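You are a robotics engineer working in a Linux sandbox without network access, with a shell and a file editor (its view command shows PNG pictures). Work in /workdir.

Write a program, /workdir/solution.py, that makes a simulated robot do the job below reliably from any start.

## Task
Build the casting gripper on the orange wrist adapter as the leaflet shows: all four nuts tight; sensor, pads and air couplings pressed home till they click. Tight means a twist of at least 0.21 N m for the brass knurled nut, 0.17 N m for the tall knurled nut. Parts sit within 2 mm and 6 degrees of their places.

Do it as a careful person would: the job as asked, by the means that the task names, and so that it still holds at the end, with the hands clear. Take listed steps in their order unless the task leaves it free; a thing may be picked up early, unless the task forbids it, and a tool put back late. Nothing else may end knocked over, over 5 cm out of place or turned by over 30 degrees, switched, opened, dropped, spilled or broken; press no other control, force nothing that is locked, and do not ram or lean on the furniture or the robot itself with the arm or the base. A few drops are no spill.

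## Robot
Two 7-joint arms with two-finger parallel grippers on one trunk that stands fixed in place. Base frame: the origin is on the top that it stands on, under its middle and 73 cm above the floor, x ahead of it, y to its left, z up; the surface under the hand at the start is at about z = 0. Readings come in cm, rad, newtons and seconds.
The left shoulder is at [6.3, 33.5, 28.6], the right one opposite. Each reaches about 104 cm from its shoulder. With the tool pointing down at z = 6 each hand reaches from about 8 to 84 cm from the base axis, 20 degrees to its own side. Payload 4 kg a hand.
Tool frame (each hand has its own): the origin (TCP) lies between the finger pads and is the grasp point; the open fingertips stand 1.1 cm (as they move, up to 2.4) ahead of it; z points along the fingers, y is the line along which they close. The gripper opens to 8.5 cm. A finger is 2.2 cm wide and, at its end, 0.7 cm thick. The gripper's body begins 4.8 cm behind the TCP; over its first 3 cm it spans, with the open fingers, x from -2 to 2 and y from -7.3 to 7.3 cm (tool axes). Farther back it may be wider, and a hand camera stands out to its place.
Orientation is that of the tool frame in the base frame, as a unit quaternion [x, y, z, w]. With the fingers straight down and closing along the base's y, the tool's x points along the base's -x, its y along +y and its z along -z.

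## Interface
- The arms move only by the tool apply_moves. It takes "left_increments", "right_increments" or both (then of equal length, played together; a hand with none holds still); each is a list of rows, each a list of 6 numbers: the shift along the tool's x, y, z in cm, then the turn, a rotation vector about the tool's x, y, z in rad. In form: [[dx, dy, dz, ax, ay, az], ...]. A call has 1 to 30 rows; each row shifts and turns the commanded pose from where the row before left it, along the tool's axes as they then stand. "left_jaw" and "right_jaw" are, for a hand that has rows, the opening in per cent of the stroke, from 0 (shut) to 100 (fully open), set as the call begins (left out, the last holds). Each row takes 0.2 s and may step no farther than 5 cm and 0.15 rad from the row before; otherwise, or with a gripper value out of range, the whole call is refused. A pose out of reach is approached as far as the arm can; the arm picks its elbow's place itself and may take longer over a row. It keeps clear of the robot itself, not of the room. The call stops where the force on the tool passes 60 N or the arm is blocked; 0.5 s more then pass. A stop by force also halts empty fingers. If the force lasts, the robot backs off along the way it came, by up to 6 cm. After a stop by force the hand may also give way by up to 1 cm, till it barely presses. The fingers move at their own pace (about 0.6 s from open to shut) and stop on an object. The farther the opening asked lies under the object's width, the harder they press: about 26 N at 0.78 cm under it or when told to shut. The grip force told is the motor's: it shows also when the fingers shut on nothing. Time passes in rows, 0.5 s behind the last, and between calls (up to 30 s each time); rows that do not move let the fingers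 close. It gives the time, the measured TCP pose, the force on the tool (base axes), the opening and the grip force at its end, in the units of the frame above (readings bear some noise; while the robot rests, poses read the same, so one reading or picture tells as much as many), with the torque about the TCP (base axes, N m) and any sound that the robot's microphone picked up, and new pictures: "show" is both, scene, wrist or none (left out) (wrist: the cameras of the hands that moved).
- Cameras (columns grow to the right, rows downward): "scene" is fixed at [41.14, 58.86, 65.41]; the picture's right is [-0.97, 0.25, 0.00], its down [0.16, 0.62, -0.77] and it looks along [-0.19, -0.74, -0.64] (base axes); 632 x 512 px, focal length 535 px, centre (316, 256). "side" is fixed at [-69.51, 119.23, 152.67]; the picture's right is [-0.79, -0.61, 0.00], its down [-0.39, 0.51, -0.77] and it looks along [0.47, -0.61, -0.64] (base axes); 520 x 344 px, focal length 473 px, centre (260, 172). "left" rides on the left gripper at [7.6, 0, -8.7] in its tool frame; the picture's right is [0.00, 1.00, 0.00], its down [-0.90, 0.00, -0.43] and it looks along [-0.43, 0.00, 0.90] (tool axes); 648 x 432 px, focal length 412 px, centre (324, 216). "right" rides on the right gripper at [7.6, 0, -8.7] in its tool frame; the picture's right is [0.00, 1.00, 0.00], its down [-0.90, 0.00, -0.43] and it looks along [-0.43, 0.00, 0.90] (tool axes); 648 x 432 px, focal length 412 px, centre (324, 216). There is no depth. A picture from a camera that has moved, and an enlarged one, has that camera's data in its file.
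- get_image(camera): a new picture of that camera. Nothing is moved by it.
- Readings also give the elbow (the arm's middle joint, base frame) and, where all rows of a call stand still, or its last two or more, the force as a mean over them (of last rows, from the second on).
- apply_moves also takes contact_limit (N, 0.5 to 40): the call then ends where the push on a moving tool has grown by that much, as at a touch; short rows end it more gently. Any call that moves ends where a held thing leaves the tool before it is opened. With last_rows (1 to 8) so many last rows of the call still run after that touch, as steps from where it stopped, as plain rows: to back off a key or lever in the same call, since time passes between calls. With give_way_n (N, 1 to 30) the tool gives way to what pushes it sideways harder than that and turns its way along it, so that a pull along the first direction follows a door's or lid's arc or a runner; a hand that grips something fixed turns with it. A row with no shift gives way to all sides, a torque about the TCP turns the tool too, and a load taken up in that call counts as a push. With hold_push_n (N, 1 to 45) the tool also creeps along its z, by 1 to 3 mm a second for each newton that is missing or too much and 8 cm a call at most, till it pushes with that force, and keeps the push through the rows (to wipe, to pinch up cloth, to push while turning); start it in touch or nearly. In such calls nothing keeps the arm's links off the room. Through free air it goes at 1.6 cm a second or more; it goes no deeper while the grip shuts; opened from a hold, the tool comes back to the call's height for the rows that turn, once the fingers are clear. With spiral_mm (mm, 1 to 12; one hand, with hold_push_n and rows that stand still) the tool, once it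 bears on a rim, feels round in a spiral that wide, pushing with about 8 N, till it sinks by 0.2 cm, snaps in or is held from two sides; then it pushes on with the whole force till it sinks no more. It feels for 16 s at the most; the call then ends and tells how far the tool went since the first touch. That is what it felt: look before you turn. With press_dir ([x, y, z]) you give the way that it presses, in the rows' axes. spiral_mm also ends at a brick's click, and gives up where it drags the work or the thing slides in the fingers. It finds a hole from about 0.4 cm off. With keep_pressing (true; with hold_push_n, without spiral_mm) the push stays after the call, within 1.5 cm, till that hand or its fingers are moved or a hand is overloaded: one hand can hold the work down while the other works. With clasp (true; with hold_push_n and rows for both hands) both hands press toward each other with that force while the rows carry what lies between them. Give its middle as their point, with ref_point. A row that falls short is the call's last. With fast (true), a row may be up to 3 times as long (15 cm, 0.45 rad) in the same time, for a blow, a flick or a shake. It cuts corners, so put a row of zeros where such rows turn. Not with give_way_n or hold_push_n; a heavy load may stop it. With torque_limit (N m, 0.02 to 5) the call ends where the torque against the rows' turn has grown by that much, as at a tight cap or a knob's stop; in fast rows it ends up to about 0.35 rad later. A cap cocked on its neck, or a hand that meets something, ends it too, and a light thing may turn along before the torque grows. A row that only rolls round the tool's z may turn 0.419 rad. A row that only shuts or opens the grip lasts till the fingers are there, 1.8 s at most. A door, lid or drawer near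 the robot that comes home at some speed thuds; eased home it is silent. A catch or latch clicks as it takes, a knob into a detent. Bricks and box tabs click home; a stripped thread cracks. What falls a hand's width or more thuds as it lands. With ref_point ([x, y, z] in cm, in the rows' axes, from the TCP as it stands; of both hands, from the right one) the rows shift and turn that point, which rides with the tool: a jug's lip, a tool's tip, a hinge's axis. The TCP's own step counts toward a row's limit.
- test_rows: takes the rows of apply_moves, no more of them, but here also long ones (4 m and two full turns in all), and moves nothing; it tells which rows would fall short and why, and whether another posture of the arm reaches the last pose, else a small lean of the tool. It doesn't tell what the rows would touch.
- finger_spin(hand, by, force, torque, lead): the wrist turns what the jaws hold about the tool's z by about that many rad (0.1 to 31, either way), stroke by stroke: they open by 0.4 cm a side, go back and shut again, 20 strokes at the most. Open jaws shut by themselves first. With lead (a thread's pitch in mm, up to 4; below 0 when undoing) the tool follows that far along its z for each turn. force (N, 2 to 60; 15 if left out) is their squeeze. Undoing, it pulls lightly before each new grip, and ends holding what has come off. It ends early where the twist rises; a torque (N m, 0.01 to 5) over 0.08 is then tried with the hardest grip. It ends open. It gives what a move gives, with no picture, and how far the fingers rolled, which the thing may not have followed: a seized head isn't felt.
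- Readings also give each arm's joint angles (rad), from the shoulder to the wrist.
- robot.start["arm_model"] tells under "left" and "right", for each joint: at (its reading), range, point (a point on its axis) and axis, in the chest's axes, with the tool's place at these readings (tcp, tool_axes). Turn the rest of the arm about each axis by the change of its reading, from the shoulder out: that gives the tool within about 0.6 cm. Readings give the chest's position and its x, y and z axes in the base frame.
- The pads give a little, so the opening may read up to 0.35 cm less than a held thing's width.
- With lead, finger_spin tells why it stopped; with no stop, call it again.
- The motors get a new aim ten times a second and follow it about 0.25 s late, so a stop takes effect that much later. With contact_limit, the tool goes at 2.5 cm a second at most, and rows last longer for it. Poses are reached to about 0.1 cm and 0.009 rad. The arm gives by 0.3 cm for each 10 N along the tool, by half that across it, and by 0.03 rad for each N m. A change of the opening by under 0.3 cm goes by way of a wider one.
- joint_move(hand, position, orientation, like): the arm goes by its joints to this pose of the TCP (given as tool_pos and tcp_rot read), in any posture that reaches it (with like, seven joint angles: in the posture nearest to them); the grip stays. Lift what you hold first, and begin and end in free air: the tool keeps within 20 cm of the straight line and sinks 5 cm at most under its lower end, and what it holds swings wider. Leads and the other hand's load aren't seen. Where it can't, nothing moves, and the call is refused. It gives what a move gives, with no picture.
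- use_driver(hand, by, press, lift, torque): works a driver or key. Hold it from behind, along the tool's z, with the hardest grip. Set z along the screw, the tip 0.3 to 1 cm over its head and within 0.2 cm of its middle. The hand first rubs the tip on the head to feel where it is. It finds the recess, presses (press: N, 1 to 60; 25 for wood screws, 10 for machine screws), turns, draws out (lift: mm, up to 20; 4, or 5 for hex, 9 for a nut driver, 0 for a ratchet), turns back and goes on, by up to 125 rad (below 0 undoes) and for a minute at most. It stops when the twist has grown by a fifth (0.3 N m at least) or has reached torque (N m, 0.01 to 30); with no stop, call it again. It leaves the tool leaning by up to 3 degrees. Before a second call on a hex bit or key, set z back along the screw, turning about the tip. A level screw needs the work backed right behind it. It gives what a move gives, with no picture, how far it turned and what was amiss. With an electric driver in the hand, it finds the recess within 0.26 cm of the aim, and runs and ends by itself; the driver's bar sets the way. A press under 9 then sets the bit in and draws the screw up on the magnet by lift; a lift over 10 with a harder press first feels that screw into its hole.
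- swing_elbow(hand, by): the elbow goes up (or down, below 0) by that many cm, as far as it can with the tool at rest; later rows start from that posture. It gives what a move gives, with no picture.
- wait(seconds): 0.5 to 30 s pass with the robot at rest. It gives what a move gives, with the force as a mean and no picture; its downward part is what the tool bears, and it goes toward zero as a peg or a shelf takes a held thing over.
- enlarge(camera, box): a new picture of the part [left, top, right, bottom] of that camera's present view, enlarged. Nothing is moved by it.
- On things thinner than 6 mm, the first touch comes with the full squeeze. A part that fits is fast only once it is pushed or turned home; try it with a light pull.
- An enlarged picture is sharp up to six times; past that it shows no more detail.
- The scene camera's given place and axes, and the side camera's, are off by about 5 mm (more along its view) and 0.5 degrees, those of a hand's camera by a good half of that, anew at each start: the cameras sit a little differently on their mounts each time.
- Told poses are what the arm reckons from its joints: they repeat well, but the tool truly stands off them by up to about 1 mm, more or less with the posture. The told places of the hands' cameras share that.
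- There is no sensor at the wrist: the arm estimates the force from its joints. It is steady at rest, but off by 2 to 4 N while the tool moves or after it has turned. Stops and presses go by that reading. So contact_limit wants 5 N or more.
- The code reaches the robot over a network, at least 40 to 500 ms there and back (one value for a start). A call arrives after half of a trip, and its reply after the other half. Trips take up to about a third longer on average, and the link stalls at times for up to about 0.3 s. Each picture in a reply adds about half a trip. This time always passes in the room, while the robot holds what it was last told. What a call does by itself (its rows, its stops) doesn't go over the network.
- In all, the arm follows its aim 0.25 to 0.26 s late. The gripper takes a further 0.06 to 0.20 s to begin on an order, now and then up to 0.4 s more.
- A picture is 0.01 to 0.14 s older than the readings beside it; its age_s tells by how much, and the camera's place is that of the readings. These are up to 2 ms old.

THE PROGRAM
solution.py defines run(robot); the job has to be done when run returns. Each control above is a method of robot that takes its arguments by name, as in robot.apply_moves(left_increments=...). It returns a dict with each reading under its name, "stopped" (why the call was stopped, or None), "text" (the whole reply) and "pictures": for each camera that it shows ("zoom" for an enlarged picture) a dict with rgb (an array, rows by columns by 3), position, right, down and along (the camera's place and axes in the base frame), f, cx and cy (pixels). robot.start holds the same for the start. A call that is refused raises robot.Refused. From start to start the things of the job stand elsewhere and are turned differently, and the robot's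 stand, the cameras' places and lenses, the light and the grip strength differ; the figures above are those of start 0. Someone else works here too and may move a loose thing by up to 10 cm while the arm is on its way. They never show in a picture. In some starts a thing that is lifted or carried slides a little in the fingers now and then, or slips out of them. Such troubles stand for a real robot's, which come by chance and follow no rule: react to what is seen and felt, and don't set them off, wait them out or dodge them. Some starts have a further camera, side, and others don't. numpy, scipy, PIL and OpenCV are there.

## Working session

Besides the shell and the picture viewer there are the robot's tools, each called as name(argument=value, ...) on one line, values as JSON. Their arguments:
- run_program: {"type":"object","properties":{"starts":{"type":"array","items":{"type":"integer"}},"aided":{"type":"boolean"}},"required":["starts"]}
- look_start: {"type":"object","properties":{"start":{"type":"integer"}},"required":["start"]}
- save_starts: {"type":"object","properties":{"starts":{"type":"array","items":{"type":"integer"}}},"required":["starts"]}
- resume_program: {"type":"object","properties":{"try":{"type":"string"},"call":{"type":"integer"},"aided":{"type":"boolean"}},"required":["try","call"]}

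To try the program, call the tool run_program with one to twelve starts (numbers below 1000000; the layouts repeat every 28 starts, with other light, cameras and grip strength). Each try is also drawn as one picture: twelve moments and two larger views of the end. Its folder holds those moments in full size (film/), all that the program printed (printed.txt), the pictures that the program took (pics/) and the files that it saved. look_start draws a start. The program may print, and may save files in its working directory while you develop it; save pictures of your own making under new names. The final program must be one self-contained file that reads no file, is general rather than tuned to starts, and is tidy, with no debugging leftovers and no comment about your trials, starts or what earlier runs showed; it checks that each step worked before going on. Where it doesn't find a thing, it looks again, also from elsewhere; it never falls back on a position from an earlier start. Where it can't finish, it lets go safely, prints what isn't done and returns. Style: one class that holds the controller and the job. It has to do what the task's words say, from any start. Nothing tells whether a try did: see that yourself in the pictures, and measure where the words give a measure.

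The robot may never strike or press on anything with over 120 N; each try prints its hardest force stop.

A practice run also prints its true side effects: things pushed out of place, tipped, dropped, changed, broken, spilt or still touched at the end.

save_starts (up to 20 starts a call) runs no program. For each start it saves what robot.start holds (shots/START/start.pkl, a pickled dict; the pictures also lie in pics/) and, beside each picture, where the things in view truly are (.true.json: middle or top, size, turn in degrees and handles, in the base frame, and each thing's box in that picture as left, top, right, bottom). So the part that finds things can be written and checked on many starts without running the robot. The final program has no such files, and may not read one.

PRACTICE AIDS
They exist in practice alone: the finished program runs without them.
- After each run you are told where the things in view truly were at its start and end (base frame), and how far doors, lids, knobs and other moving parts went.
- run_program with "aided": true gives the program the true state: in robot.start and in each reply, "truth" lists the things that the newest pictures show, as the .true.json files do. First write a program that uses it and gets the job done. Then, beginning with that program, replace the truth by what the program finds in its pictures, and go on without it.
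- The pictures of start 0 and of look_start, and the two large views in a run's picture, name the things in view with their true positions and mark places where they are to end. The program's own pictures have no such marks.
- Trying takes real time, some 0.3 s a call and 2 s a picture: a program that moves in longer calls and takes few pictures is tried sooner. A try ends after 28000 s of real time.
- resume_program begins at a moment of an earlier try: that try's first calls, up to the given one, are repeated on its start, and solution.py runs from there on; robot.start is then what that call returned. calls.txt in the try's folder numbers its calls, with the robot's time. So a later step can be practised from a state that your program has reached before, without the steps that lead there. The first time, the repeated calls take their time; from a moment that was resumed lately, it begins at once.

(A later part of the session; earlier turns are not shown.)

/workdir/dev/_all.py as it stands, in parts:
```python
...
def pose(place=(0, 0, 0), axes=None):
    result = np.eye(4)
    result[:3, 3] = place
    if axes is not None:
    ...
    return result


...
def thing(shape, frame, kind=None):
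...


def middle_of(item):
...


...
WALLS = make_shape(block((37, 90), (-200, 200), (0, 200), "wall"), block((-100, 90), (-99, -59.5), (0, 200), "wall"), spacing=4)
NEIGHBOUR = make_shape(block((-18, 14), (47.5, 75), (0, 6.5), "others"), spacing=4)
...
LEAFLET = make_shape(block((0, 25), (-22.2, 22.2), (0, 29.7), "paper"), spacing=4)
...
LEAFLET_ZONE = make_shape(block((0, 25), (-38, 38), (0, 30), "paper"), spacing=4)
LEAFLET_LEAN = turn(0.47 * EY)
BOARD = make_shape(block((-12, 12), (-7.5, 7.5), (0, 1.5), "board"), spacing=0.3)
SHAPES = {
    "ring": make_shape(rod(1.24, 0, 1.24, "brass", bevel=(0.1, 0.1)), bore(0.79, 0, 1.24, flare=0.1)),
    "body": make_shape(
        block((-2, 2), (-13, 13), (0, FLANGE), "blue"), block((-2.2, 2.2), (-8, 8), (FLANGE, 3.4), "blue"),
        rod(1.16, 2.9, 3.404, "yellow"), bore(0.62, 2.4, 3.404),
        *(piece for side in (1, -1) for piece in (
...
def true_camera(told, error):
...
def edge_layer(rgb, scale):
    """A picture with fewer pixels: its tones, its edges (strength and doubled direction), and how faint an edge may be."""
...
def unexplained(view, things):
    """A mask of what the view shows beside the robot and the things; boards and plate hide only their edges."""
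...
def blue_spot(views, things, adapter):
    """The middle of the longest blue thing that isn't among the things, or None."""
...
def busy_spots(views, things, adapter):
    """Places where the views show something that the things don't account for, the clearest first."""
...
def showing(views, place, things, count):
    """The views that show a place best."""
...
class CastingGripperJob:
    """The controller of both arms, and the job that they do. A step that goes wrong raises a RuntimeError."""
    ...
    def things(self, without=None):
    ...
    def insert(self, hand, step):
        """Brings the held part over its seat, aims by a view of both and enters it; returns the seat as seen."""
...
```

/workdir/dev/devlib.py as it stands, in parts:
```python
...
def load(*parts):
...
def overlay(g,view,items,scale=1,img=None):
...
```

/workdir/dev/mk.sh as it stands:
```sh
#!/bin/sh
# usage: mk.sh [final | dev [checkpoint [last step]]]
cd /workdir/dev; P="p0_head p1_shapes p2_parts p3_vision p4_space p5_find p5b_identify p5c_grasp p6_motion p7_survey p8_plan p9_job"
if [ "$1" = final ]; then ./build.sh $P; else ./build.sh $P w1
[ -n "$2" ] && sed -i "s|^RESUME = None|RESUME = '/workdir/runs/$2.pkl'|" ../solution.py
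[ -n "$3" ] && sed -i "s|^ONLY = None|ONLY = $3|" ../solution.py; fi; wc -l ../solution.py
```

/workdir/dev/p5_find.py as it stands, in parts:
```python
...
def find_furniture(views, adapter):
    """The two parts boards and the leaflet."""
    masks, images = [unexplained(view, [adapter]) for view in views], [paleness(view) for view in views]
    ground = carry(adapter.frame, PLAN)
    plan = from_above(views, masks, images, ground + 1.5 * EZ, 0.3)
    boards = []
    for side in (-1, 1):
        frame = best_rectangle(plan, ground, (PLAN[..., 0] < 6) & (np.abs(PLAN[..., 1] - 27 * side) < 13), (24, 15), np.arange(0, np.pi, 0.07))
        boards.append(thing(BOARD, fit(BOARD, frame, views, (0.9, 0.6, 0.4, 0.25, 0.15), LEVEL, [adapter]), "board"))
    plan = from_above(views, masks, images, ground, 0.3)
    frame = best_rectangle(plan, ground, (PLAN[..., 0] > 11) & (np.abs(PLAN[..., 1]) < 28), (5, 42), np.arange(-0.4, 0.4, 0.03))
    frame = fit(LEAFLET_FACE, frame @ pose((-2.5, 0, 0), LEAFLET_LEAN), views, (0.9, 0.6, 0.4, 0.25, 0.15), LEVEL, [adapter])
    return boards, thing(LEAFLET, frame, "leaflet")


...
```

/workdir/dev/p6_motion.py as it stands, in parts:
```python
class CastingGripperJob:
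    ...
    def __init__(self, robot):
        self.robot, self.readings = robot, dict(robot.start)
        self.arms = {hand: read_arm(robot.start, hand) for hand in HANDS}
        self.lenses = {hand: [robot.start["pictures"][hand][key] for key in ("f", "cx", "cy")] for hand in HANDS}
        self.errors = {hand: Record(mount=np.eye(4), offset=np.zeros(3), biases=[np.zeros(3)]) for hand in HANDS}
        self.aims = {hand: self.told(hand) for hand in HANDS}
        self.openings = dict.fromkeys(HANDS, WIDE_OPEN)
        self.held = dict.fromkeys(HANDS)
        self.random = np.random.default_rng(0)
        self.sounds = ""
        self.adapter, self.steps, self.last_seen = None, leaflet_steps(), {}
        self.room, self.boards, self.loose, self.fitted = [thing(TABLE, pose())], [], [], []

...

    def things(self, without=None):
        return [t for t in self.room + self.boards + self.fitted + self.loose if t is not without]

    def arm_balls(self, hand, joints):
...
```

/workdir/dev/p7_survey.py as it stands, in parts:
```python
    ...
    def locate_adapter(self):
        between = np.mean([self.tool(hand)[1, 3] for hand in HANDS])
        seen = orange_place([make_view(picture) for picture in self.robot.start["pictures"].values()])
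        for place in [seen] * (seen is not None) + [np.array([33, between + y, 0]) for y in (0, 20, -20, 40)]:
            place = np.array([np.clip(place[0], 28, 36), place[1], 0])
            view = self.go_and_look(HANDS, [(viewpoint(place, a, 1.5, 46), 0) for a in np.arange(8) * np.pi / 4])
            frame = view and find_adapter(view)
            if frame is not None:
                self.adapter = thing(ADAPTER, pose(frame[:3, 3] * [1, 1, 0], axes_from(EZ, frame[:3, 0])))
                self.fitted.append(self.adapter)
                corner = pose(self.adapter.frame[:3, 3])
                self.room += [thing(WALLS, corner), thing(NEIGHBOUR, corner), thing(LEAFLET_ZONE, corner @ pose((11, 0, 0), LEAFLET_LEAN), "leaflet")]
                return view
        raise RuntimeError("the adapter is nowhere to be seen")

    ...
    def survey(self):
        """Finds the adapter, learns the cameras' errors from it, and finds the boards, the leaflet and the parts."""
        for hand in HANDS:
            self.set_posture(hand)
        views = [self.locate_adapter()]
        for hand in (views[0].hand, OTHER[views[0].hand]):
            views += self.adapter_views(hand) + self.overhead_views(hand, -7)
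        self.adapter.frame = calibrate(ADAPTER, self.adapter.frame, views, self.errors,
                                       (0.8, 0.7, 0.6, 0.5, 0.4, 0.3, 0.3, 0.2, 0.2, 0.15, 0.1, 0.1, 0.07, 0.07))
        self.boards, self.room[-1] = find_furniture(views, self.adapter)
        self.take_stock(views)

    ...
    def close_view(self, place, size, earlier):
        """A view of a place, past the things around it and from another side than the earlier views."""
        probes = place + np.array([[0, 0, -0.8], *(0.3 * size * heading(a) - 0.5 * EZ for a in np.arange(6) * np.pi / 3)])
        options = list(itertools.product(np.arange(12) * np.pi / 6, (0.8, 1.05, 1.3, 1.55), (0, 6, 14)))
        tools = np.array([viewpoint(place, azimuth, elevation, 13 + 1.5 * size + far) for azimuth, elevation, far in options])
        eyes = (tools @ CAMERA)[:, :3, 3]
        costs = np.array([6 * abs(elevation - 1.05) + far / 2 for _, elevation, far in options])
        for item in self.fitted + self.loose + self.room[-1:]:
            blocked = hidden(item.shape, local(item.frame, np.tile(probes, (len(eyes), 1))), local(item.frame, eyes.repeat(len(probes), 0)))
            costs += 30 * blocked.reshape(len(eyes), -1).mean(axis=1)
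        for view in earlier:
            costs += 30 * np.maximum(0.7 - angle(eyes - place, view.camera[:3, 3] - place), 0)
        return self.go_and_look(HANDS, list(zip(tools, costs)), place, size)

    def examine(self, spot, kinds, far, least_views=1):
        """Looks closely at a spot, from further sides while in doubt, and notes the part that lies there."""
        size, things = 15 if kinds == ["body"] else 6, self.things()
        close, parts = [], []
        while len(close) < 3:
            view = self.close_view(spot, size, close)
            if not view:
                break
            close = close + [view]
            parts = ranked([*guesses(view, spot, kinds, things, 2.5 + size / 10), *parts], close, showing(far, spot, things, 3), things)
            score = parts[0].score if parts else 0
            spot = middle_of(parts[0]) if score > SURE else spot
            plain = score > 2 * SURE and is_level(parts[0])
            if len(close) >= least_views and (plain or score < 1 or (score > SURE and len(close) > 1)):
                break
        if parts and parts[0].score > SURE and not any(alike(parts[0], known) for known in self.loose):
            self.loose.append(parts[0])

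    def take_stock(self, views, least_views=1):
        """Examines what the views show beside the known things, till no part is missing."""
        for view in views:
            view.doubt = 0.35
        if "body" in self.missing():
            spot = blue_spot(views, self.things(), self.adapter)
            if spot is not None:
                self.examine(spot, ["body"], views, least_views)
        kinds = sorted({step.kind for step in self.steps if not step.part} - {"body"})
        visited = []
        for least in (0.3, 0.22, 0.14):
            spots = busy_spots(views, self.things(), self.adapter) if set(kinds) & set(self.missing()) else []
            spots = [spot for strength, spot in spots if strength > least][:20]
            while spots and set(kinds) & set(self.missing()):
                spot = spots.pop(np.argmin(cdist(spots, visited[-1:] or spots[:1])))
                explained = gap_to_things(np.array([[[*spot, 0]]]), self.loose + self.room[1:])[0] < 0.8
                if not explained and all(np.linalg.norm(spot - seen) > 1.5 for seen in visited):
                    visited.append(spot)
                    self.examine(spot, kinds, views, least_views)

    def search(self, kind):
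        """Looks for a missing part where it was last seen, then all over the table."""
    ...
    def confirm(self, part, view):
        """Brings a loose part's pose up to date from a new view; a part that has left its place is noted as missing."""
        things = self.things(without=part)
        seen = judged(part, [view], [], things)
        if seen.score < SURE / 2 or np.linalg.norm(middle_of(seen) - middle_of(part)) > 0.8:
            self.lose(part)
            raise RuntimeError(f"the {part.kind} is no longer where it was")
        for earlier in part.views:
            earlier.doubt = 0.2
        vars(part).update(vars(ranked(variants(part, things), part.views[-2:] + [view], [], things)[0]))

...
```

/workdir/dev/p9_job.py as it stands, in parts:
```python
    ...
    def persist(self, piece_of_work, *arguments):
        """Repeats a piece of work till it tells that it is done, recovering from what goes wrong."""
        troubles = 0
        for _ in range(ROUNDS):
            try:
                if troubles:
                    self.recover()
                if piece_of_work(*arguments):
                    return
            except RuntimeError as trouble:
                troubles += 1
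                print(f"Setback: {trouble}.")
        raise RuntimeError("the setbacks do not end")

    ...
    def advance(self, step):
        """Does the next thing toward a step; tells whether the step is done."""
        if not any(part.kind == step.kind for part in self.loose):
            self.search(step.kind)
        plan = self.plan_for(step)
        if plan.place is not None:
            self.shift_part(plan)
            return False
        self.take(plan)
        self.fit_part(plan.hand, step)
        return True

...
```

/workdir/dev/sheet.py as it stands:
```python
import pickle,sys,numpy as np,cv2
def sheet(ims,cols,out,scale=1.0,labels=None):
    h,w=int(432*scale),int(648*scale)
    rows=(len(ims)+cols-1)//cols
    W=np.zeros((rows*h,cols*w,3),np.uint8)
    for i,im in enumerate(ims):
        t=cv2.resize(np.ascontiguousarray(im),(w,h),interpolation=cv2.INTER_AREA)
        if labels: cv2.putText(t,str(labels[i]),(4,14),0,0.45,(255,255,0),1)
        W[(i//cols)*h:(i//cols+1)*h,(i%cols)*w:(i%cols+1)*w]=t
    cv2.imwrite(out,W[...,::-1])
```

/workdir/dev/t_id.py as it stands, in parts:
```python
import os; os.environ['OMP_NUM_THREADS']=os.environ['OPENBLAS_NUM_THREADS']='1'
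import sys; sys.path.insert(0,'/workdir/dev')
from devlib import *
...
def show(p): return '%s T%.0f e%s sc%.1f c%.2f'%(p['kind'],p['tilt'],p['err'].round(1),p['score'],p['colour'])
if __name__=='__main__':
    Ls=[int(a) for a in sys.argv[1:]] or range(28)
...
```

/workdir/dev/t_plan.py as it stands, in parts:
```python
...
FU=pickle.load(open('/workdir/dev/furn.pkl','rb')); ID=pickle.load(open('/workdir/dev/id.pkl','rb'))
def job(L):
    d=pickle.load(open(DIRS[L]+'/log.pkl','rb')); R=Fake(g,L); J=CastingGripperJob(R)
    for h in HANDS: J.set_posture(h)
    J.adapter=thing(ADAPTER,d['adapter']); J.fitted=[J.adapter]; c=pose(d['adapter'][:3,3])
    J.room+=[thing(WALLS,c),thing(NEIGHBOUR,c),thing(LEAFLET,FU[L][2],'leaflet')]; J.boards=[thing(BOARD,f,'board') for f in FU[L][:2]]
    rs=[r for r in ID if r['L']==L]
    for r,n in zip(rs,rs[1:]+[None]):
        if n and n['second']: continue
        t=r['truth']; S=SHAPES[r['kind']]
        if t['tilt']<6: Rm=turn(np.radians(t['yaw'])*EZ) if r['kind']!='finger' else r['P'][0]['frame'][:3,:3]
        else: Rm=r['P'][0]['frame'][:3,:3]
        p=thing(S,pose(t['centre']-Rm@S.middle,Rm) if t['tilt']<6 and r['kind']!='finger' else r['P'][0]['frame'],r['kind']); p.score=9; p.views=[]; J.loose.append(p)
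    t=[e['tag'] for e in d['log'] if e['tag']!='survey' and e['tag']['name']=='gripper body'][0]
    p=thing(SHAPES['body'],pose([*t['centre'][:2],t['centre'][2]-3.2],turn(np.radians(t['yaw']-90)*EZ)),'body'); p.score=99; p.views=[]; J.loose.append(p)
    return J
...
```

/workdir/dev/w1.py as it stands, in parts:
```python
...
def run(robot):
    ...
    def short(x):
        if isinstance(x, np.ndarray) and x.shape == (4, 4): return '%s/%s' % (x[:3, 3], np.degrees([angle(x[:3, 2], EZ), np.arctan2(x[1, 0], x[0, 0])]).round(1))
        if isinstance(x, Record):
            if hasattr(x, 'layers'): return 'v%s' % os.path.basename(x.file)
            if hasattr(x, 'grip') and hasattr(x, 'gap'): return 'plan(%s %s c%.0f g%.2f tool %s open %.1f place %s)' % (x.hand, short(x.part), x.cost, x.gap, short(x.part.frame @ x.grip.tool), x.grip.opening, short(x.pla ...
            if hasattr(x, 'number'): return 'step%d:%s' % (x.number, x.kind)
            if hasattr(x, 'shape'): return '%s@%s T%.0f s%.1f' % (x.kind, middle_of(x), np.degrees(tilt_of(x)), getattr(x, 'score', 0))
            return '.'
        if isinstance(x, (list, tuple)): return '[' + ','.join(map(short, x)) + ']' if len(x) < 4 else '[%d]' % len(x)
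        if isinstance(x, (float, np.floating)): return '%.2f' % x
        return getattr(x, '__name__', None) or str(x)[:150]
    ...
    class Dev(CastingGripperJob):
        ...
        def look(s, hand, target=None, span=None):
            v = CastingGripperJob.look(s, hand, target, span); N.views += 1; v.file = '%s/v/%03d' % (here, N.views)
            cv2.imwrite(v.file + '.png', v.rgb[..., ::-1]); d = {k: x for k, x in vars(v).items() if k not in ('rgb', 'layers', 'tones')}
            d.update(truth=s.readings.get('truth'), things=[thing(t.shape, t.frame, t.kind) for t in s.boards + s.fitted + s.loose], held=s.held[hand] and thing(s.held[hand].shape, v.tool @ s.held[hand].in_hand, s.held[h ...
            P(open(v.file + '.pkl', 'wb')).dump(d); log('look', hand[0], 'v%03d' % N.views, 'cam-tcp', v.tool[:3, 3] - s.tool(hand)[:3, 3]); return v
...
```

run_program(starts=[11,26,21,12], aided=true)

```text
start 11: the program ran to its end; ended at 530 s after 371 calls; force stops 0; side effects: none; picture: runs/012_start11/film.png
truly, at the start (base frame, cm): centring ring middle [42.8, 32.2, 0.6], turned -3.0 degrees; gripper body middle [17.0, 2.3, 3.2], turned 84.0 degrees; gripper finger middle [33.9, -27.7, 3.7], turned -32.0 degrees; gripper finger middle [45.8, -20.5, 2.2], turned -149.0 degrees; part sensor middle [21.4, 44.8, 1.4], turned 107.0 degrees; blue air coupling middle [25.1, 23.0, 1.7], turned 155.0 degrees; red air coupling middle [6.7, 9.9, 1.7], turned 117.0 degrees; brass knurled nut middle [30.9, -20.9, 2.5], turned -62.0 degrees; brass knurled nut middle [36.0, -7.6, 1.0], turned -66.0 degrees; tall knurled nut middle [9.5, -17.9, 1.9], turned -114.0 degrees; tall knurled nut middle [24.2, -17.0, 3.4], turned 73.0 degrees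; nylon finger pad middle [27.0, 36.7, 2.6], turned -152.0 degrees; nylon finger pad middle [22.2, 37.4, 2.6], turned 176.0 degrees; leaflet middle [56.6, 7.4, 13.3], turned -90.0 degrees; parts board middle [28.8, 32.5, 0.8], turned -90.0 degrees; parts board middle [27.9, -20.7, 0.8], turned -94.0 degrees
truly, at the end (base frame, cm): centring ring middle [42.8, 32.2, 0.6], turned -3.0 degrees; gripper body middle [17.0, 2.3, 3.2], turned 84.0 degrees; gripper finger middle [33.9, -27.7, 3.7], turned -32.0 degrees; gripper finger middle [45.8, -20.5, 2.2], turned -149.0 degrees; part sensor middle [21.4, 44.8, 1.4], turned 107.0 degrees; blue air coupling middle [25.1, 23.0, 1.7], turned 155.0 degrees; red air coupling middle [6.7, 9.9, 1.7], turned 117.0 degrees; brass knurled nut middle [30.9, -20.9, 2.5], turned -62.0 degrees; brass knurled nut middle [36.0, -7.6, 1.0], turned -66.0 degrees; tall knurled nut middle [9.5, -17.9, 1.9], turned -114.0 degrees; tall knurled nut middle [24.2, -17.0, 3.4], turned 73.0 degrees; nylon finger pad middle [27.0, 36.7, 2.6], turned -152.0 degrees; nylon finger pad middle [22.2, 37.4, 2.6], turned 176.0 degrees; parts board middle [27.9, -20.7, 0.8], turned -94.0 degrees; parts board middle [28.8, 32.5, 0.8], turned -90.0 degrees; knurled pump nut middle [26.3, 57.5, 2.8], turned 90.0 degrees
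Setback: no hand can take the ring.
Setback: no hand can take the ring.
Setback: no hand can take the ring.
Setback: no hand can take the ring.
Setback: no hand can take the ring.
Setback: no hand can take the ring.
Setback: no hand can take the ring.
Setback: no hand can take the ring.
Setback: no hand can take the ring.
Setback: no hand can take the ring.
Setback: no hand can take the ring.
Setback: no hand can take the ring.
Giving up: the setbacks do not end.
Not fitted: ring, body, brass nut, brass nut, sensor, finger, finger, tall nut, tall nut, pad, pad, blue coupling, red coupling.
t 530 calls 371 cpu 28

start 26: the program ran to its end; ended at 533 s after 370 calls; force stops 0; side effects: none; picture: runs/012_start26/film.png
truly, at the start (base frame, cm): centring ring middle [13.5, 22.5, 0.6], turned -1.0 degrees; gripper body middle [16.6, 5.9, 3.2], turned -88.0 degrees; gripper finger middle [36.2, 1.1, 3.0], turned -141.0 degrees; gripper finger middle [25.4, -29.8, 2.2], turned -32.0 degrees; part sensor middle [31.6, 21.4, 1.4], turned -167.0 degrees; blue air coupling middle [33.5, 43.3, 1.7], turned -163.0 degrees; red air coupling middle [10.7, 8.0, 1.7], turned -45.0 degrees; brass knurled nut middle [44.0, -22.7, 1.0], turned -147.0 degrees; brass knurled nut middle [34.8, -27.4, 1.0], turned -176.0 degrees; tall knurled nut middle [12.8, -18.1, 1.9], turned 47.0 degrees; tall knurled nut middle [39.9, -13.8, 3.4], turned -76.0 degrees; nylon finger pad middle [32.2, 32.4, 2.6], turned -93.0 degrees; nylon finger pad middle [39.8, 38.1, 2.6], turned 13.0 degrees; leaflet middle [57.6, 11.2, 13.3], turned -90.0 degrees; parts board middle [28.8, -18.5, 0.8], turned -90.0 degrees; parts board middle [28.8, 32.5, 0.8], turned -90.0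 degrees
truly, at the end (base frame, cm): centring ring middle [13.5, 22.5, 0.6], turned -1.0 degrees; gripper body middle [16.6, 5.9, 3.2], turned -88.0 degrees; gripper finger middle [36.2, 1.1, 3.0], turned -141.0 degrees; gripper finger middle [25.4, -29.8, 2.2], turned -32.0 degrees; part sensor middle [31.6, 21.4, 1.4], turned -167.0 degrees; blue air coupling middle [33.5, 43.3, 1.7], turned -163.0 degrees; red air coupling middle [10.7, 8.0, 1.7], turned -45.0 degrees; brass knurled nut middle [44.0, -22.7, 1.0], turned -147.0 degrees; brass knurled nut middle [34.8, -27.4, 1.0], turned -176.0 degrees; tall knurled nut middle [12.8, -18.1, 1.9], turned 47.0 degrees; tall knurled nut middle [39.9, -13.8, 3.4], turned -76.0 degrees; nylon finger pad middle [32.2, 32.4, 2.6], turned -93.0 degrees; nylon finger pad middle [39.8, 38.1, 2.6], turned 13.0 degrees; parts board middle [28.8, -18.5, 0.8], turned -90.0 degrees; parts board middle [28.8, 32.5, 0.8], turned -90.0 degrees; knurled pump nut middle [26.3, 57.5, 2.8], turned 90.0 degrees
Setback: no hand can take the ring.
Setback: no hand can take the ring.
Setback: no hand can take the ring.
Setback: no hand can take the ring.
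Setback: no hand can take the ring.
Setback: no hand can take the ring.
Setback: no hand can take the ring.
Setback: no hand can take the ring.
Setback: no hand can take the ring.
Setback: no hand can take the ring.
Setback: no hand can take the ring.
Setback: no hand can take the ring.
Giving up: the setbacks do not end.
Not fitted: ring, body, brass nut, brass nut, sensor, finger, finger, tall nut, tall nut, pad, pad, blue coupling, red coupling.
t 533 calls 370 cpu 28

start 21: the program ran to its end; ended at 473 s after 371 calls; force stops 0; side effects: none; picture: runs/012_start21/film.png
truly, at the start (base frame, cm): centring ring middle [36.8, 13.3, 2.1], turned 3.0 degrees; gripper body middle [9.5, -15.0, 3.2], turned 149.0 degrees; gripper finger middle [37.2, -44.6, 3.7], turned -93.0 degrees; gripper finger middle [46.8, -44.8, 2.2], turned 158.0 degrees; part sensor middle [15.0, -3.4, 1.4], turned 80.0 degrees; blue air coupling middle [40.5, -2.6, 1.7], turned -74.0 degrees; red air coupling middle [29.8, -3.6, 1.7], turned -36.0 degrees; brass knurled nut middle [42.5, -53.3, 1.2], turned 100.0 degrees; brass knurled nut middle [14.5, -39.2, 1.0], turned 31.0 degrees; tall knurled nut middle [43.9, -35.8, 1.9], turned -86.0 degrees; tall knurled nut middle [25.8, -28.5, 1.9], turned -70.0 degrees; nylon finger pad middle [19.7, 6.1, 1.1], turned 168.0 degrees; nylon finger pad middle [17.8, 18.4, 1.1], turned 92.0 degrees; parts board middle [34.7, 8.9, 0.8], turned -90.0 degrees; parts board middle [31.5, -44.7, 0.8], turned -89.0 degrees; leaflet middle [59.0, -19.2, 13.3], turned -92.0 degrees
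truly, at the end (base frame, cm): centring ring middle [36.8, 13.3, 2.1], turned 3.0 degrees; gripper body middle [9.5, -15.0, 3.2], turned 149.0 degrees; gripper finger middle [37.2, -44.6, 3.7], turned -93.0 degrees; gripper finger middle [46.8, -44.8, 2.2], turned 158.0 degrees; part sensor middle [15.0, -3.4, 1.4], turned 80.0 degrees; blue air coupling middle [40.5, -2.6, 1.7], turned -74.0 degrees; red air coupling middle [29.8, -3.6, 1.7], turned -36.0 degrees; brass knurled nut middle [42.5, -53.3, 1.2], turned 100.0 degrees; brass knurled nut middle [14.5, -39.2, 1.0], turned 31.0 degrees; tall knurled nut middle [43.9, -35.8, 1.9], turned -86.0 degrees; tall knurled nut middle [25.8, -28.5, 1.9], turned -70.0 degrees; nylon finger pad middle [19.7, 6.1, 1.1], turned 168.0 degrees; nylon finger pad middle [17.8, 18.4, 1.1], turned 92.0 degrees; knurled pump nut middle [37.3, 32.5, 2.8], turned 90.0 degrees; knurled pump nut middle [31.3, 32.5, 2.8], turned 90.0 degrees; knurled valve cap middle [23.8, 33.0, 2.8], turned 90.0 degrees
Setback: no hand can take the ring.
Setback: no hand can take the ring.
Setback: no hand can take the ring.
Setback: no hand can take the ring.
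Setback: no hand can take the ring.
Setback: no hand can take the ring.
Setback: no hand can take the ring.
Setback: no hand can take the ring.
Setback: no hand can take the ring.
Setback: no hand can take the ring.
Setback: no hand can take the ring.
Setback: no hand can take the ring.
Giving up: the setbacks do not end.
Not fitted: ring, body, brass nut, brass nut, sensor, finger, finger, tall nut, tall nut, pad, pad, blue coupling, red coupling.
t 473 calls 371 cpu 28

start 12: the program ran to its end; ended at 620 s after 403 calls; force stops 0; side effects: none; picture: runs/012_start12/film.png
truly, at the start (base frame, cm): centring ring middle [26.3, 10.1, 0.6], turned -93.0 degrees; gripper body middle [22.8, -28.0, 3.2], turned -90.0 degrees; gripper finger middle [30.9, -35.4, 3.0], turned 102.0 degrees; gripper finger middle [24.0, -64.8, 2.2], turned -164.0 degrees; part sensor middle [17.1, 0.1, 1.4], turned 177.0 degrees; blue air coupling middle [40.0, -14.8, 1.7], turned 170.0 degrees; red air coupling middle [13.6, 7.1, 1.7], turned -175.0 degrees; brass knurled nut middle [15.2, -54.2, 1.0], turned 1.0 degrees; brass knurled nut middle [48.4, -56.6, 1.0], turned -132.0 degrees; tall knurled nut middle [16.5, -58.4, 1.9], turned 73.0 degrees; tall knurled nut middle [36.2, -59.8, 3.4], turned 72.0 degrees; nylon finger pad middle [32.3, -7.8, 2.6], turned 73.0 degrees; nylon finger pad middle [17.7, -20.1, 1.1], turned 45.0 degrees; parts board middle [32.8, -52.7, 0.8], turned -85.0 degrees; leaflet middle [59.4, -24.7, 13.3], turned -88.0 degrees; parts board middle [34.9, -3.1, 0.8], turned -90.0 degrees
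truly, at the end (base frame, cm): centring ring middle [26.3, 10.1, 0.6], turned -93.0 degrees; gripper body middle [22.8, -28.0, 3.2], turned -90.0 degrees; gripper finger middle [30.9, -35.4, 3.0], turned 102.0 degrees; gripper finger middle [24.0, -64.8, 2.2], turned -164.0 degrees; part sensor middle [17.1, 0.1, 1.4], turned 177.0 degrees; blue air coupling middle [40.0, -14.8, 1.7], turned 170.0 degrees; red air coupling middle [13.6, 7.1, 1.7], turned -175.0 degrees; brass knurled nut middle [15.2, -54.2, 1.0], turned 1.0 degrees; brass knurled nut middle [48.4, -56.6, 1.0], turned -132.0 degrees; tall knurled nut middle [16.5, -58.4, 1.9], turned 73.0 degrees; tall knurled nut middle [36.2, -59.8, 3.4], turned 72.0 degrees; nylon finger pad middle [32.3, -7.8, 2.6], turned 73.0 degrees; nylon finger pad middle [17.7, -20.1, 1.1], turned 45.0 degrees; parts board middle [32.8, -52.7, 0.8], turned -85.0 degrees; valve piston middle [23.8, 33.5, 3.6], turned 90.0 degrees; valve spring middle [23.8, 28.5, 2.9], turned 90.0 degrees
Setback: no hand can take the ring.
Setback: no hand can take the ring.
Setback: no hand can take the ring.
Setback: no hand can take the ring.
Setback: no hand can take the ring.
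Setback: no hand can take the ring.
Setback: no hand can take the ring.
Setback: no hand can take the ring.
Setback: no hand can take the ring.
Setback: no hand can take the ring.
Setback: no hand can take the ring.
Setback: no hand can take the ring.
Giving up: the setbacks do not end.
Not fitted: ring, body, brass nut, brass nut, sensor, finger, finger, tall nut, tall nut, pad, pad, blue coupling, red coupling.
t 620 calls 403 cpu 32
```

```bash
cd /workdir; grep -v " play " runs/012_start11/log.txt | grep -v look | head -60 | cut -c1-220
```

```text
   0    0.0  > set_posture left
   2    5.6  > set_posture right
   6   11.3  > make_way left [[36.41  8.12 35.05  0.36]
 [36.5   8.03 35.64  0.36]
 [36.58  7.95 36.24  0.36]
 ...
 [24.48  0.72 52.8   5.  ]
 [26.43  4.53 49.79  5.3 ]
 [28.38  8
  33   48.6  > take_stock [14]
  33   48.6  adapter [30.83  7.07  0.  ]/[0. 0.] missing ['ring', 'body', 'brass nut', 'sensor', 'finger', 'tall nut', 'pad', 'blue coupling', 'red coupling']
  33   48.6  > clear_adapter
  33   48.6  < clear_adapter True cpu 0
  33   48.6  > advance step0:ring
  33   48.6    > search ring
  47   70.1      > take_stock [7]
  61   89.5      > take_stock [7]
  61   89.5    > plan_for step0:ring
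  61   89.5    ! plan_for no hand can take the ring
  61   89.5  ! advance no hand can take the ring
  61   89.5  > recover
  61   89.5  > advance step0:ring
  61   89.5    > search ring
  75  110.9      > take_stock [7]
  89  131.1      > take_stock [7]
  89  131.1    > plan_for step0:ring
  89  131.1    ! plan_for no hand can take the ring
  89  131.1  ! advance no hand can take the ring
  89  131.1  > recover
  89  131.1  > advance step0:ring
  89  131.1    > search ring
 103  150.7      > take_stock [7]
 117  170.8      > take_stock [7]
 117  170.8    > plan_for step0:ring
 117  170.8    ! plan_for no hand can take the ring
 117  170.8  ! advance no hand can take the ring
 117  170.8  > recover
 117  170.8  > advance step0:ring
 117  170.8    > search ring
 131  190.7      > take_stock [7]
 145  209.7      > take_stock [7]
 145  209.7    > plan_for step0:ring
 145  209.7    ! plan_for no hand can take the ring
 145  209.7  ! advance no hand can take the ring
 145  209.7  > recover
 145  209.7  > advance step0:ring
 145  209.7    > search ring
 159  230.6      > take_stock [7]
 173  248.8      > take_stock [7]
 173  248.8    > plan_for step0:ring
 173  248.8    ! plan_for no hand can take the ring
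 173  248.8  ! advance no hand can take the ring
 173  248.8  > recover
 173  248.8  > advance step0:ring
 173  248.8    > search ring
 187  269.7      > take_stock [7]
 201  288.4      > take_stock [7]
 201  288.4    > plan_for step0:ring
 201  288.4    ! plan_for no hand can take the ring
 201  288.4  ! advance no hand can take the ring
```

```bash
cd /workdir/dev; cat > rl.py <<'E'
# loads saved views and checkpoints of dev runs
import os; os.environ['OMP_NUM_THREADS']=os.environ['OPENBLAS_NUM_THREADS']='1'
import sys; sys.path.insert(0,'/workdir/dev')
from devlib import *
g=load(*'p0_head p1_shapes p2_parts p3_vision p4_space p5_find p5b_identify p5c_grasp p6_motion p7_survey p8_plan p9_job'.split()); globals().update(g)
class U(pickle.Unpickler):
    def persistent_load(s,k):
        if k=='robot': return None
        if isinstance(k,tuple): v=lv(k[1]); v.camera=np.array(k[2]); v.doubt=k[3]; return v
        return SHAPES[k[2:]] if k.startswith('S:') else g[k]
def lv(f,n=None):
    if n is not None: f='/workdir/runs/%s/v/%03d'%(f,n)
    v=Record(**U(open(f+'.pkl','rb')).load()); v.rgb=cv2.imread(f+'.png')[...,::-1].copy()
    v.layers=[edge_layer(v.rgb,s) for s in (1,2,4)]; v.tones=v.layers[0].tones; return v
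def ck(run,n):
    J=CastingGripperJob.__new__(CastingGripperJob); vars(J).update(U(open('/workdir/runs/%s/ck%04d.pkl'%(run,n),'rb')).load()); return J
def show(views,name,cols=2,scale=1,over=True):
    ims=[]
    for v in views:
        items=[(t.shape,t.frame) for t in v.things+[v.held]*bool(v.held)] if over else []
        im=overlay(g,v,items,scale); cv2.putText(im,os.path.basename(v.file),(5,18),0,.6,(255,255,0),2); ims.append(cv2.resize(im,(648*scale,432*scale)))
    while len(ims)%cols: ims.append(ims[0]*0)
    cv2.imwrite('/workdir/pics/'+name+'.png',np.vstack([np.hstack(ims[i:i+cols]) for i in range(0,len(ims),cols)])[...,::-1])
if __name__=='__main__':
    a=sys.argv; show([lv(a[1],int(n)) for n in a[3:]],a[2],cols=min(2,len(a)-3) if len(a)<9 else 3,over=not a[2].startswith('raw'))
E
cat > t1.py <<'E'
from rl import *
J=ck('012_start11',33); V=[lv('012_start11',n) for n in range(1,15)]
for v in V: v.camera=true_camera(v.told,J.errors[v.hand])
print(blue_spot(V,J.things(),J.adapter), len(busy_spots(V,J.things(),J.adapter)))
print([unexplained(v,J.things()).mean() for v in V[:4]],[unexplained(v,J.things()[1:]).mean() for v in V[:4]],[unexplained(v,J.things()[3:]).mean() for v in V[:4]])
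E
python3 t1.py; grep -n "things\b" t_id.py t_body.py | head
```

```text
None 0
[np.float32(0.0), np.float32(0.0), np.float32(0.0), np.float32(0.0)] [np.float32(0.4780664), np.float32(0.3557563), np.float32(0.5167324), np.float32(0.43786436)] [np.float32(0.4780664), np.float32(0.3557563), np.float32(0.5167324), np.float32(0.43786436)]
t_id.py:10:    D=layout(g,L); A=thing(ADAPTER,D.adapter); things=[A,thing(BOARD,FU[L][0]),thing(BOARD,FU[L][1]),thing(LEAFLET,FU[L][2])]
t_id.py:13:    things.append(thing(SHAPES['body'],pose([*t['centre'][:2],0],turn(np.radians(t['yaw']-90)*EZ))))
t_id.py:14:    S=busy_spots(D.survey,things,A); R=[]
t_id.py:22:        P=ranked(list(guesses(v,spot,[k for k in SHAPES if k!='body'],things,3))+(P if second else []),close,showing(D.survey,spot,things,3),things)
t_body.py:10:    D=layout(g,L); A=thing(ADAPTER,D.adapter); things=[A,thing(BOARD,FU[L][0]),thing(BOARD,FU[L][1]),thing(LEAFLET,FU[L][2])]
t_body.py:13:    spot=blue_spot(D.survey,things,A); S=[]
t_body.py:15:    P=ranked(list(guesses(v,spot,['body'],things,4)),[v],showing(D.survey,spot,things,3),things)
```

```bash
cd /workdir/dev; python3 - <<'E'
def sub(p,*pairs):
    s=open(p).read()
    for a,b in pairs:
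        assert a in s,(p,a); s=s.replace(a,b)
    open(p,'w').write(s)
open('ed.py','w').write('''def sub(p,*pairs):
    p='/workdir/dev/'+p; s=open(p).read()
    for a,b in pairs:
        assert a in s,(p,a); s=s.replace(a,b)
    open(p,'w').write(s)
''')
sub('p6_motion.py',('self.room, self.boards, self.loose','self.room, self.furniture, self.loose'),
('''    def things(self, without=None):
        return [t for t in self.room + self.boards + self.fitted + self.loose if t is not without]
''','''    def scenery(self, without=None):
        """The known things on the table."""
        return [t for t in self.furniture + self.fitted + self.loose if t is not without]

    def things(self, without=None):
        return self.room + self.scenery(without)
'''))
sub('p5_find.py',('return boards, thing(LEAFLET, frame, "leaflet")','return boards + [thing(LEAFLET, frame, "leaflet")]'))
sub('p7_survey.py',('''                self.room += [thing(WALLS, corner), thing(NEIGHBOUR, corner), thing(LEAFLET_ZONE, corner @ pose((11, 0, 0), LEAFLET_LEAN), "leaflet")]
''','''                self.room += [thing(WALLS, corner), thing(NEIGHBOUR, corner)]
                self.furniture = [thing(LEAFLET_ZONE, corner @ pose((11, 0, 0), LEAFLET_LEAN))]
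'''),('self.boards, self.room[-1] = find','self.furniture = find'),('for item in self.fitted + self.loose + self.room[-1:]:','for item in self.scenery():'),
('else 6, self.things()','else 6, self.scenery()'),('blue_spot(views, self.things()','blue_spot(views, self.scenery()'),('busy_spots(views, self.things()','busy_spots(views, self.scenery()'),
('self.loose + self.room[1:])','self.loose + self.room[1:] + self.furniture[-1:])'),('things = self.things(without=part)\n        seen','things = self.scenery(without=part)\n        seen'))
sub('p8_plan.py',('self.boards','self.furniture'))
sub('w1.py',('s.boards','s.furniture'),("if isinstance(x, Record):","if isinstance(x, np.ndarray) and x.size > 9: return '[..]'\n        if isinstance(x, Record):"))
sub('t_plan.py',("J.room+=[thing(WALLS,c),thing(NEIGHBOUR,c),thing(LEAFLET,FU[L][2],'leaflet')]; J.boards=[thing(BOARD,f,'board') for f in FU[L][:2]]","J.room+=[thing(WALLS,c),thing(NEIGHBOUR,c)]; J.furniture=[thing(BOARD,f,'board') for f in FU[L][:2]]+[thing(LEAFLET,FU[L][2],'leaflet')]"))
sub('p9_job.py',('''            self.search(step.kind)
''','''            self.search(step.kind)
        if not any(part.kind == step.kind for part in self.loose):
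            raise RuntimeError(f"the {step.kind} is nowhere to be seen")
'''),('''        troubles = 0
''','''        troubles = []
'''),('''                troubles += 1
                print(f"Setback: {trouble}.")
''','''                troubles.append(str(trouble))
                print(f"Setback: {trouble}.")
                if troubles.count(str(trouble)) > 2 and "slipped" not in str(trouble):
                    break
'''))
E
grep -n "boards" p*.py
cat > t1.py <<'E'
from rl import *
J=ck('012_start11',33); V=[lv('012_start11',n) for n in range(1,15)]
J.furniture=J.boards+[J.room.pop()]
for v in V: v.camera=true_camera(v.told,J.errors[v.hand])
def cv(spot,size,earlier):
    print('close',spot,size); return showing(V,spot,J.scenery(),3)[len(earlier)]
J.close_view=cv
t=time.time(); J.take_stock(V); print(time.time()-t,[(p.kind,middle_of(p),round(p.score,1)) for p in J.loose])
E
python3 t1.py | tail -5; ./mk.sh dev
```

```text
p5_find.py:49:    """A mask of what the view shows beside the robot and the things; boards and plate hide only their edges."""
p5_find.py:102:    """The two parts boards and the leaflet."""
p5_find.py:106:    boards = []
p5_find.py:109:        boards.append(thing(BOARD, fit(BOARD, frame, views, (0.9, 0.6, 0.4, 0.25, 0.15), LEVEL, [adapter]), "board"))
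p5_find.py:113:    return boards + [thing(LEAFLET, frame, "leaflet")]
p7_survey.py:43:        """Finds the adapter, learns the cameras' errors from it, and finds the boards, the leaflet and the parts."""
close [ 31.084 -21.178   2.8  ] 6
close [ 32.835 -27.178   2.8  ] 6
close [ 44.084 -21.426   1.3  ] 6
close [35.581 -7.427  1.3  ] 6
20.883204698562622 [('body', array([17.108,  2.356,  3.205]), np.float64(132.6)), ('ring', array([42.859, 32.333,  0.625]), np.float64(27.4)), ('pad', array([27.078, 36.85 ,  2.555]), np.float64(18.2)), ('pad', array([22.262, 37.556,  2.555]), np.float64(17.4)), ('sensor', array([21.549, 45.007,  1.4  ]), np.float64(11.1)), ('blue coupling', array([25.093, 23.123,  1.7  ]), np.float64(9.7)), ('red coupling', array([6.64 , 9.953, 1.7  ]), np.float64(17.5)), ('tall nut', array([  9.54 , -17.875,   1.905]), np.float64(18.0)), ('tall nut', array([ 24.266, -16.943,   3.405]), np.float64(14.9)), ('brass nut', array([ 30.931, -20.837,   2.505]), np.float64(18.5)), ('finger', array([ 33.956, -27.672,   3.705]), np.float64(42.1)), ('finger', array([ 45.841, -20.454,   2.205]), np.float64(30.9)), ('brass nut', array([36.036, -7.508,  1.005]), np.float64(17.1))]
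2048 ../solution.py
```

run_program(starts=[11,26,21,12], aided=true)

```text
start 11: the program ran to its end; ended at 464 s after 244 calls; force stops 0; side effects: none; picture: runs/013_start11/film.png
truly, at the start (base frame, cm): centring ring middle [42.8, 32.2, 0.6], turned -3.0 degrees; gripper body middle [17.0, 2.3, 3.2], turned 84.0 degrees; gripper finger middle [33.9, -27.7, 3.7], turned -32.0 degrees; gripper finger middle [45.8, -20.5, 2.2], turned -149.0 degrees; part sensor middle [21.4, 44.8, 1.4], turned 107.0 degrees; blue air coupling middle [25.1, 23.0, 1.7], turned 155.0 degrees; red air coupling middle [6.7, 9.9, 1.7], turned 117.0 degrees; brass knurled nut middle [30.9, -20.9, 2.5], turned -62.0 degrees; brass knurled nut middle [36.0, -7.6, 1.0], turned -66.0 degrees; tall knurled nut middle [9.5, -17.9, 1.9], turned -114.0 degrees; tall knurled nut middle [24.2, -17.0, 3.4], turned 73.0 degrees; nylon finger pad middle [27.0, 36.7, 2.6], turned -152.0 degrees; nylon finger pad middle [22.2, 37.4, 2.6], turned 176.0 degrees; leaflet middle [56.6, 7.4, 13.3], turned -90.0 degrees; parts board middle [28.8, 32.5, 0.8], turned -90.0 degrees; parts board middle [27.9, -20.7, 0.8], turned -94.0 degrees
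truly, at the end (base frame, cm): centring ring middle [30.9, 7.0, 5.5], turned -161.0 degrees; gripper body middle [30.3, 7.3, 9.5], turned 88.0 degrees; gripper finger middle [33.9, -27.7, 3.7], turned -32.0 degrees; gripper finger middle [45.8, -20.5, 2.2], turned -149.0 degrees; part sensor middle [21.4, 44.8, 1.4], turned 107.0 degrees; blue air coupling middle [25.1, 23.0, 1.7], turned 155.0 degrees; red air coupling middle [6.7, 9.9, 1.7], turned 117.0 degrees; brass knurled nut middle [30.9, -20.9, 2.5], turned -62.0 degrees; brass knurled nut middle [36.0, -7.6, 1.0], turned -66.0 degrees; tall knurled nut middle [9.5, -17.9, 1.9], turned -114.0 degrees; tall knurled nut middle [24.2, -17.0, 3.4], turned 73.0 degrees; nylon finger pad middle [27.0, 36.7, 2.6], turned -152.0 degrees; nylon finger pad middle [22.2, 37.4, 2.6], turned 176.0 degrees; parts board middle [27.9, -20.7, 0.8], turned -94.0 degrees; parts board middle [28.8, 32.5, 0.8], turned -90.0 degrees; knurled pump nut middle [26.3, 57.5, 2.8], turned 90.0 degrees
Setback: the body slipped out of the right hand.
Setback: the body is nowhere to be seen.
Setback: the body is nowhere to be seen.
Setback: the body is nowhere to be seen.
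Giving up: the setbacks do not end.
Not fitted: body, brass nut, brass nut, sensor, finger, finger, tall nut, tall nut, pad, pad, blue coupling, red coupling.
t 464 calls 244 cpu 37

start 26: the program ran to its end; ended at 1664 s after 737 calls; force stops 2, the hardest at 65 N; side effects: none; picture: runs/013_start26/film.png
truly, at the start (base frame, cm): centring ring middle [13.5, 22.5, 0.6], turned -1.0 degrees; gripper body middle [16.6, 5.9, 3.2], turned -88.0 degrees; gripper finger middle [36.2, 1.1, 3.0], turned -141.0 degrees; gripper finger middle [25.4, -29.8, 2.2], turned -32.0 degrees; part sensor middle [31.6, 21.4, 1.4], turned -167.0 degrees; blue air coupling middle [33.5, 43.3, 1.7], turned -163.0 degrees; red air coupling middle [10.7, 8.0, 1.7], turned -45.0 degrees; brass knurled nut middle [44.0, -22.7, 1.0], turned -147.0 degrees; brass knurled nut middle [34.8, -27.4, 1.0], turned -176.0 degrees; tall knurled nut middle [12.8, -18.1, 1.9], turned 47.0 degrees; tall knurled nut middle [39.9, -13.8, 3.4], turned -76.0 degrees; nylon finger pad middle [32.2, 32.4, 2.6], turned -93.0 degrees; nylon finger pad middle [39.8, 38.1, 2.6], turned 13.0 degrees; leaflet middle [57.6, 11.2, 13.3], turned -90.0 degrees; parts board middle [28.8, -18.5, 0.8], turned -90.0 degrees; parts board middle [28.8, 32.5, 0.8], turned -90.0 degrees
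truly, at the end (base frame, cm): centring ring middle [30.8, 7.0, 5.2], turned 74.0 degrees; gripper body middle [30.9, 6.9, 8.4], turned -90.0 degrees; gripper finger middle [40.8, -33.6, 2.2], turned -90.0 degrees; gripper finger middle [30.9, 2.3, 11.6], turned -90.0 degrees; part sensor middle [30.9, 6.9, 9.0], turned 97.0 degrees; blue air coupling middle [33.5, 43.3, 1.7], turned -163.0 degrees; red air coupling middle [10.7, 8.0, 1.7], turned -45.0 degrees; brass knurled nut middle [30.8, 18.8, 6.9], turned -114.0 degrees; brass knurled nut middle [30.8, -4.8, 6.9], turned -36.0 degrees; tall knurled nut middle [12.8, -18.1, 1.9], turned 47.0 degrees; tall knurled nut middle [39.9, -13.8, 3.4], turned -76.0 degrees; nylon finger pad middle [32.2, 32.4, 2.6], turned -93.0 degrees; nylon finger pad middle [39.8, 38.1, 2.6], turned 13.0 degrees; parts board middle [28.8, -18.5, 0.8], turned -90.0 degrees; parts board middle [28.8, 32.5, 0.8], turned -90.0 degrees; knurled pump nut middle [26.3, 57.5, 2.8], turned 90.0 degrees
Setback: the finger is not in its place.
Setback: the finger does not go into its seat.
Setback: the finger is no longer where it was.
Setback: the finger is not in its place.
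Setback: the finger does not go into its seat.
Setback: the finger is no longer where it was.
Setback: the finger is not in its place.
Giving up: the setbacks do not end.
Not fitted: finger, finger, tall nut, tall nut, pad, pad, blue coupling, red coupling.
t 1664 calls 737 cpu 196

start 21: the program ran to its end; ended at 1601 s after 599 calls; force stops 0; side effects: none; picture: runs/013_start21/film.png
truly, at the start (base frame, cm): centring ring middle [36.8, 13.3, 2.1], turned 3.0 degrees; gripper body middle [9.5, -15.0, 3.2], turned 149.0 degrees; gripper finger middle [37.2, -44.6, 3.7], turned -93.0 degrees; gripper finger middle [46.8, -44.8, 2.2], turned 158.0 degrees; part sensor middle [15.0, -3.4, 1.4], turned 80.0 degrees; blue air coupling middle [40.5, -2.6, 1.7], turned -74.0 degrees; red air coupling middle [29.8, -3.6, 1.7], turned -36.0 degrees; brass knurled nut middle [42.5, -53.3, 1.2], turned 100.0 degrees; brass knurled nut middle [14.5, -39.2, 1.0], turned 31.0 degrees; tall knurled nut middle [43.9, -35.8, 1.9], turned -86.0 degrees; tall knurled nut middle [25.8, -28.5, 1.9], turned -70.0 degrees; nylon finger pad middle [19.7, 6.1, 1.1], turned 168.0 degrees; nylon finger pad middle [17.8, 18.4, 1.1], turned 92.0 degrees; parts board middle [34.7, 8.9, 0.8], turned -90.0 degrees; parts board middle [31.5, -44.7, 0.8], turned -89.0 degrees; leaflet middle [59.0, -19.2, 13.3], turned -92.0 degrees
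truly, at the end (base frame, cm): gripper body middle [35.8, -18.0, 8.4], turned 90.0 degrees; gripper finger middle [35.8, -22.7, 11.6], turned -90.0 degrees; gripper finger middle [46.4, -12.4, 1.2], turned 81.0 degrees; part sensor middle [35.8, -18.0, 9.0], turned 142.0 degrees; blue air coupling middle [40.5, -2.6, 1.7], turned -74.0 degrees; red air coupling middle [29.8, -3.6, 1.7], turned -36.0 degrees; brass knurled nut middle [35.8, -29.8, 6.9], turned 160.0 degrees; brass knurled nut middle [35.8, -6.2, 6.9], turned -115.0 degrees; tall knurled nut middle [48.9, -55.2, 1.9], turned -66.0 degrees; tall knurled nut middle [25.8, -28.5, 1.9], turned -70.0 degrees; nylon finger pad middle [19.7, 6.1, 1.1], turned 168.0 degrees; nylon finger pad middle [17.8, 18.4, 1.1], turned 92.0 degrees; knurled pump nut middle [37.3, 32.5, 2.8], turned 90.0 degrees; knurled pump nut middle [31.3, 32.5, 2.8], turned 90.0 degrees; parts board middle [31.5, -44.7, 0.8], turned -89.0 degrees; knurled valve cap middle [23.8, 33.0, 2.8], turned 90.0 degrees
Setback: the finger is not in its place.
Setback: the finger does not go into its seat.
Setback: the finger is not in its place.
Setback: the finger does not go into its seat.
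Setback: the finger is no longer where it was.
Setback: no hand can take the finger.
Setback: no hand can take the finger.
Setback: no hand can take the finger.
Giving up: the setbacks do not end.
Not fitted: finger, tall nut, tall nut, pad, pad, blue coupling, red coupling.
t 1601 calls 599 cpu 131

start 12: the program ran to its end; ended at 1730 s after 744 calls; force stops 1, the hardest at 60 N; side effects: none; picture: runs/013_start12/film.png
truly, at the start (base frame, cm): centring ring middle [26.3, 10.1, 0.6], turned -93.0 degrees; gripper body middle [22.8, -28.0, 3.2], turned -90.0 degrees; gripper finger middle [30.9, -35.4, 3.0], turned 102.0 degrees; gripper finger middle [24.0, -64.8, 2.2], turned -164.0 degrees; part sensor middle [17.1, 0.1, 1.4], turned 177.0 degrees; blue air coupling middle [40.0, -14.8, 1.7], turned 170.0 degrees; red air coupling middle [13.6, 7.1, 1.7], turned -175.0 degrees; brass knurled nut middle [15.2, -54.2, 1.0], turned 1.0 degrees; brass knurled nut middle [48.4, -56.6, 1.0], turned -132.0 degrees; tall knurled nut middle [16.5, -58.4, 1.9], turned 73.0 degrees; tall knurled nut middle [36.2, -59.8, 3.4], turned 72.0 degrees; nylon finger pad middle [32.3, -7.8, 2.6], turned 73.0 degrees; nylon finger pad middle [17.7, -20.1, 1.1], turned 45.0 degrees; parts board middle [32.8, -52.7, 0.8], turned -85.0 degrees; leaflet middle [59.4, -24.7, 13.3], turned -88.0 degrees; parts board middle [34.9, -3.1, 0.8], turned -90.0 degrees
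truly, at the end (base frame, cm): centring ring middle [35.8, -28.0, 5.2], turned -48.0 degrees; gripper body middle [35.8, -28.0, 8.4], turned -90.0 degrees; gripper finger middle [35.8, -32.7, 11.6], turned -87.0 degrees; gripper finger middle [35.8, -23.4, 11.6], turned 90.0 degrees; part sensor middle [35.8, -28.0, 9.0], turned -124.0 degrees; blue air coupling middle [15.7, -11.3, 1.7], turned -110.0 degrees; red air coupling middle [13.6, 7.1, 1.7], turned -175.0 degrees; brass knurled nut middle [35.8, -39.8, 6.9], turned 120.0 degrees; brass knurled nut middle [35.8, -16.2, 6.9], turned -126.0 degrees; tall knurled nut middle [16.5, -58.4, 1.9], turned 73.0 degrees; tall knurled nut middle [36.2, -59.8, 3.4], turned 72.0 degrees; nylon finger pad middle [32.3, -7.8, 2.6], turned 73.0 degrees; nylon finger pad middle [10.3, -25.3, 1.1], turned 48.0 degrees; parts board middle [32.8, -52.7, 0.8], turned -85.0 degrees; valve spring middle [23.8, 28.5, 2.9], turned 90.0 degrees; knurled valve cap middle [23.8, 23.0, 2.8], turned 90.0 degrees
Setback: the finger is not in its place.
Setback: the finger is nowhere to be seen.
Setback: the finger is nowhere to be seen.
Setback: the finger is nowhere to be seen.
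Giving up: the setbacks do not end.
Not fitted: finger, tall nut, tall nut, pad, pad, blue coupling, red coupling.
t 1730 calls 744 cpu 245
```

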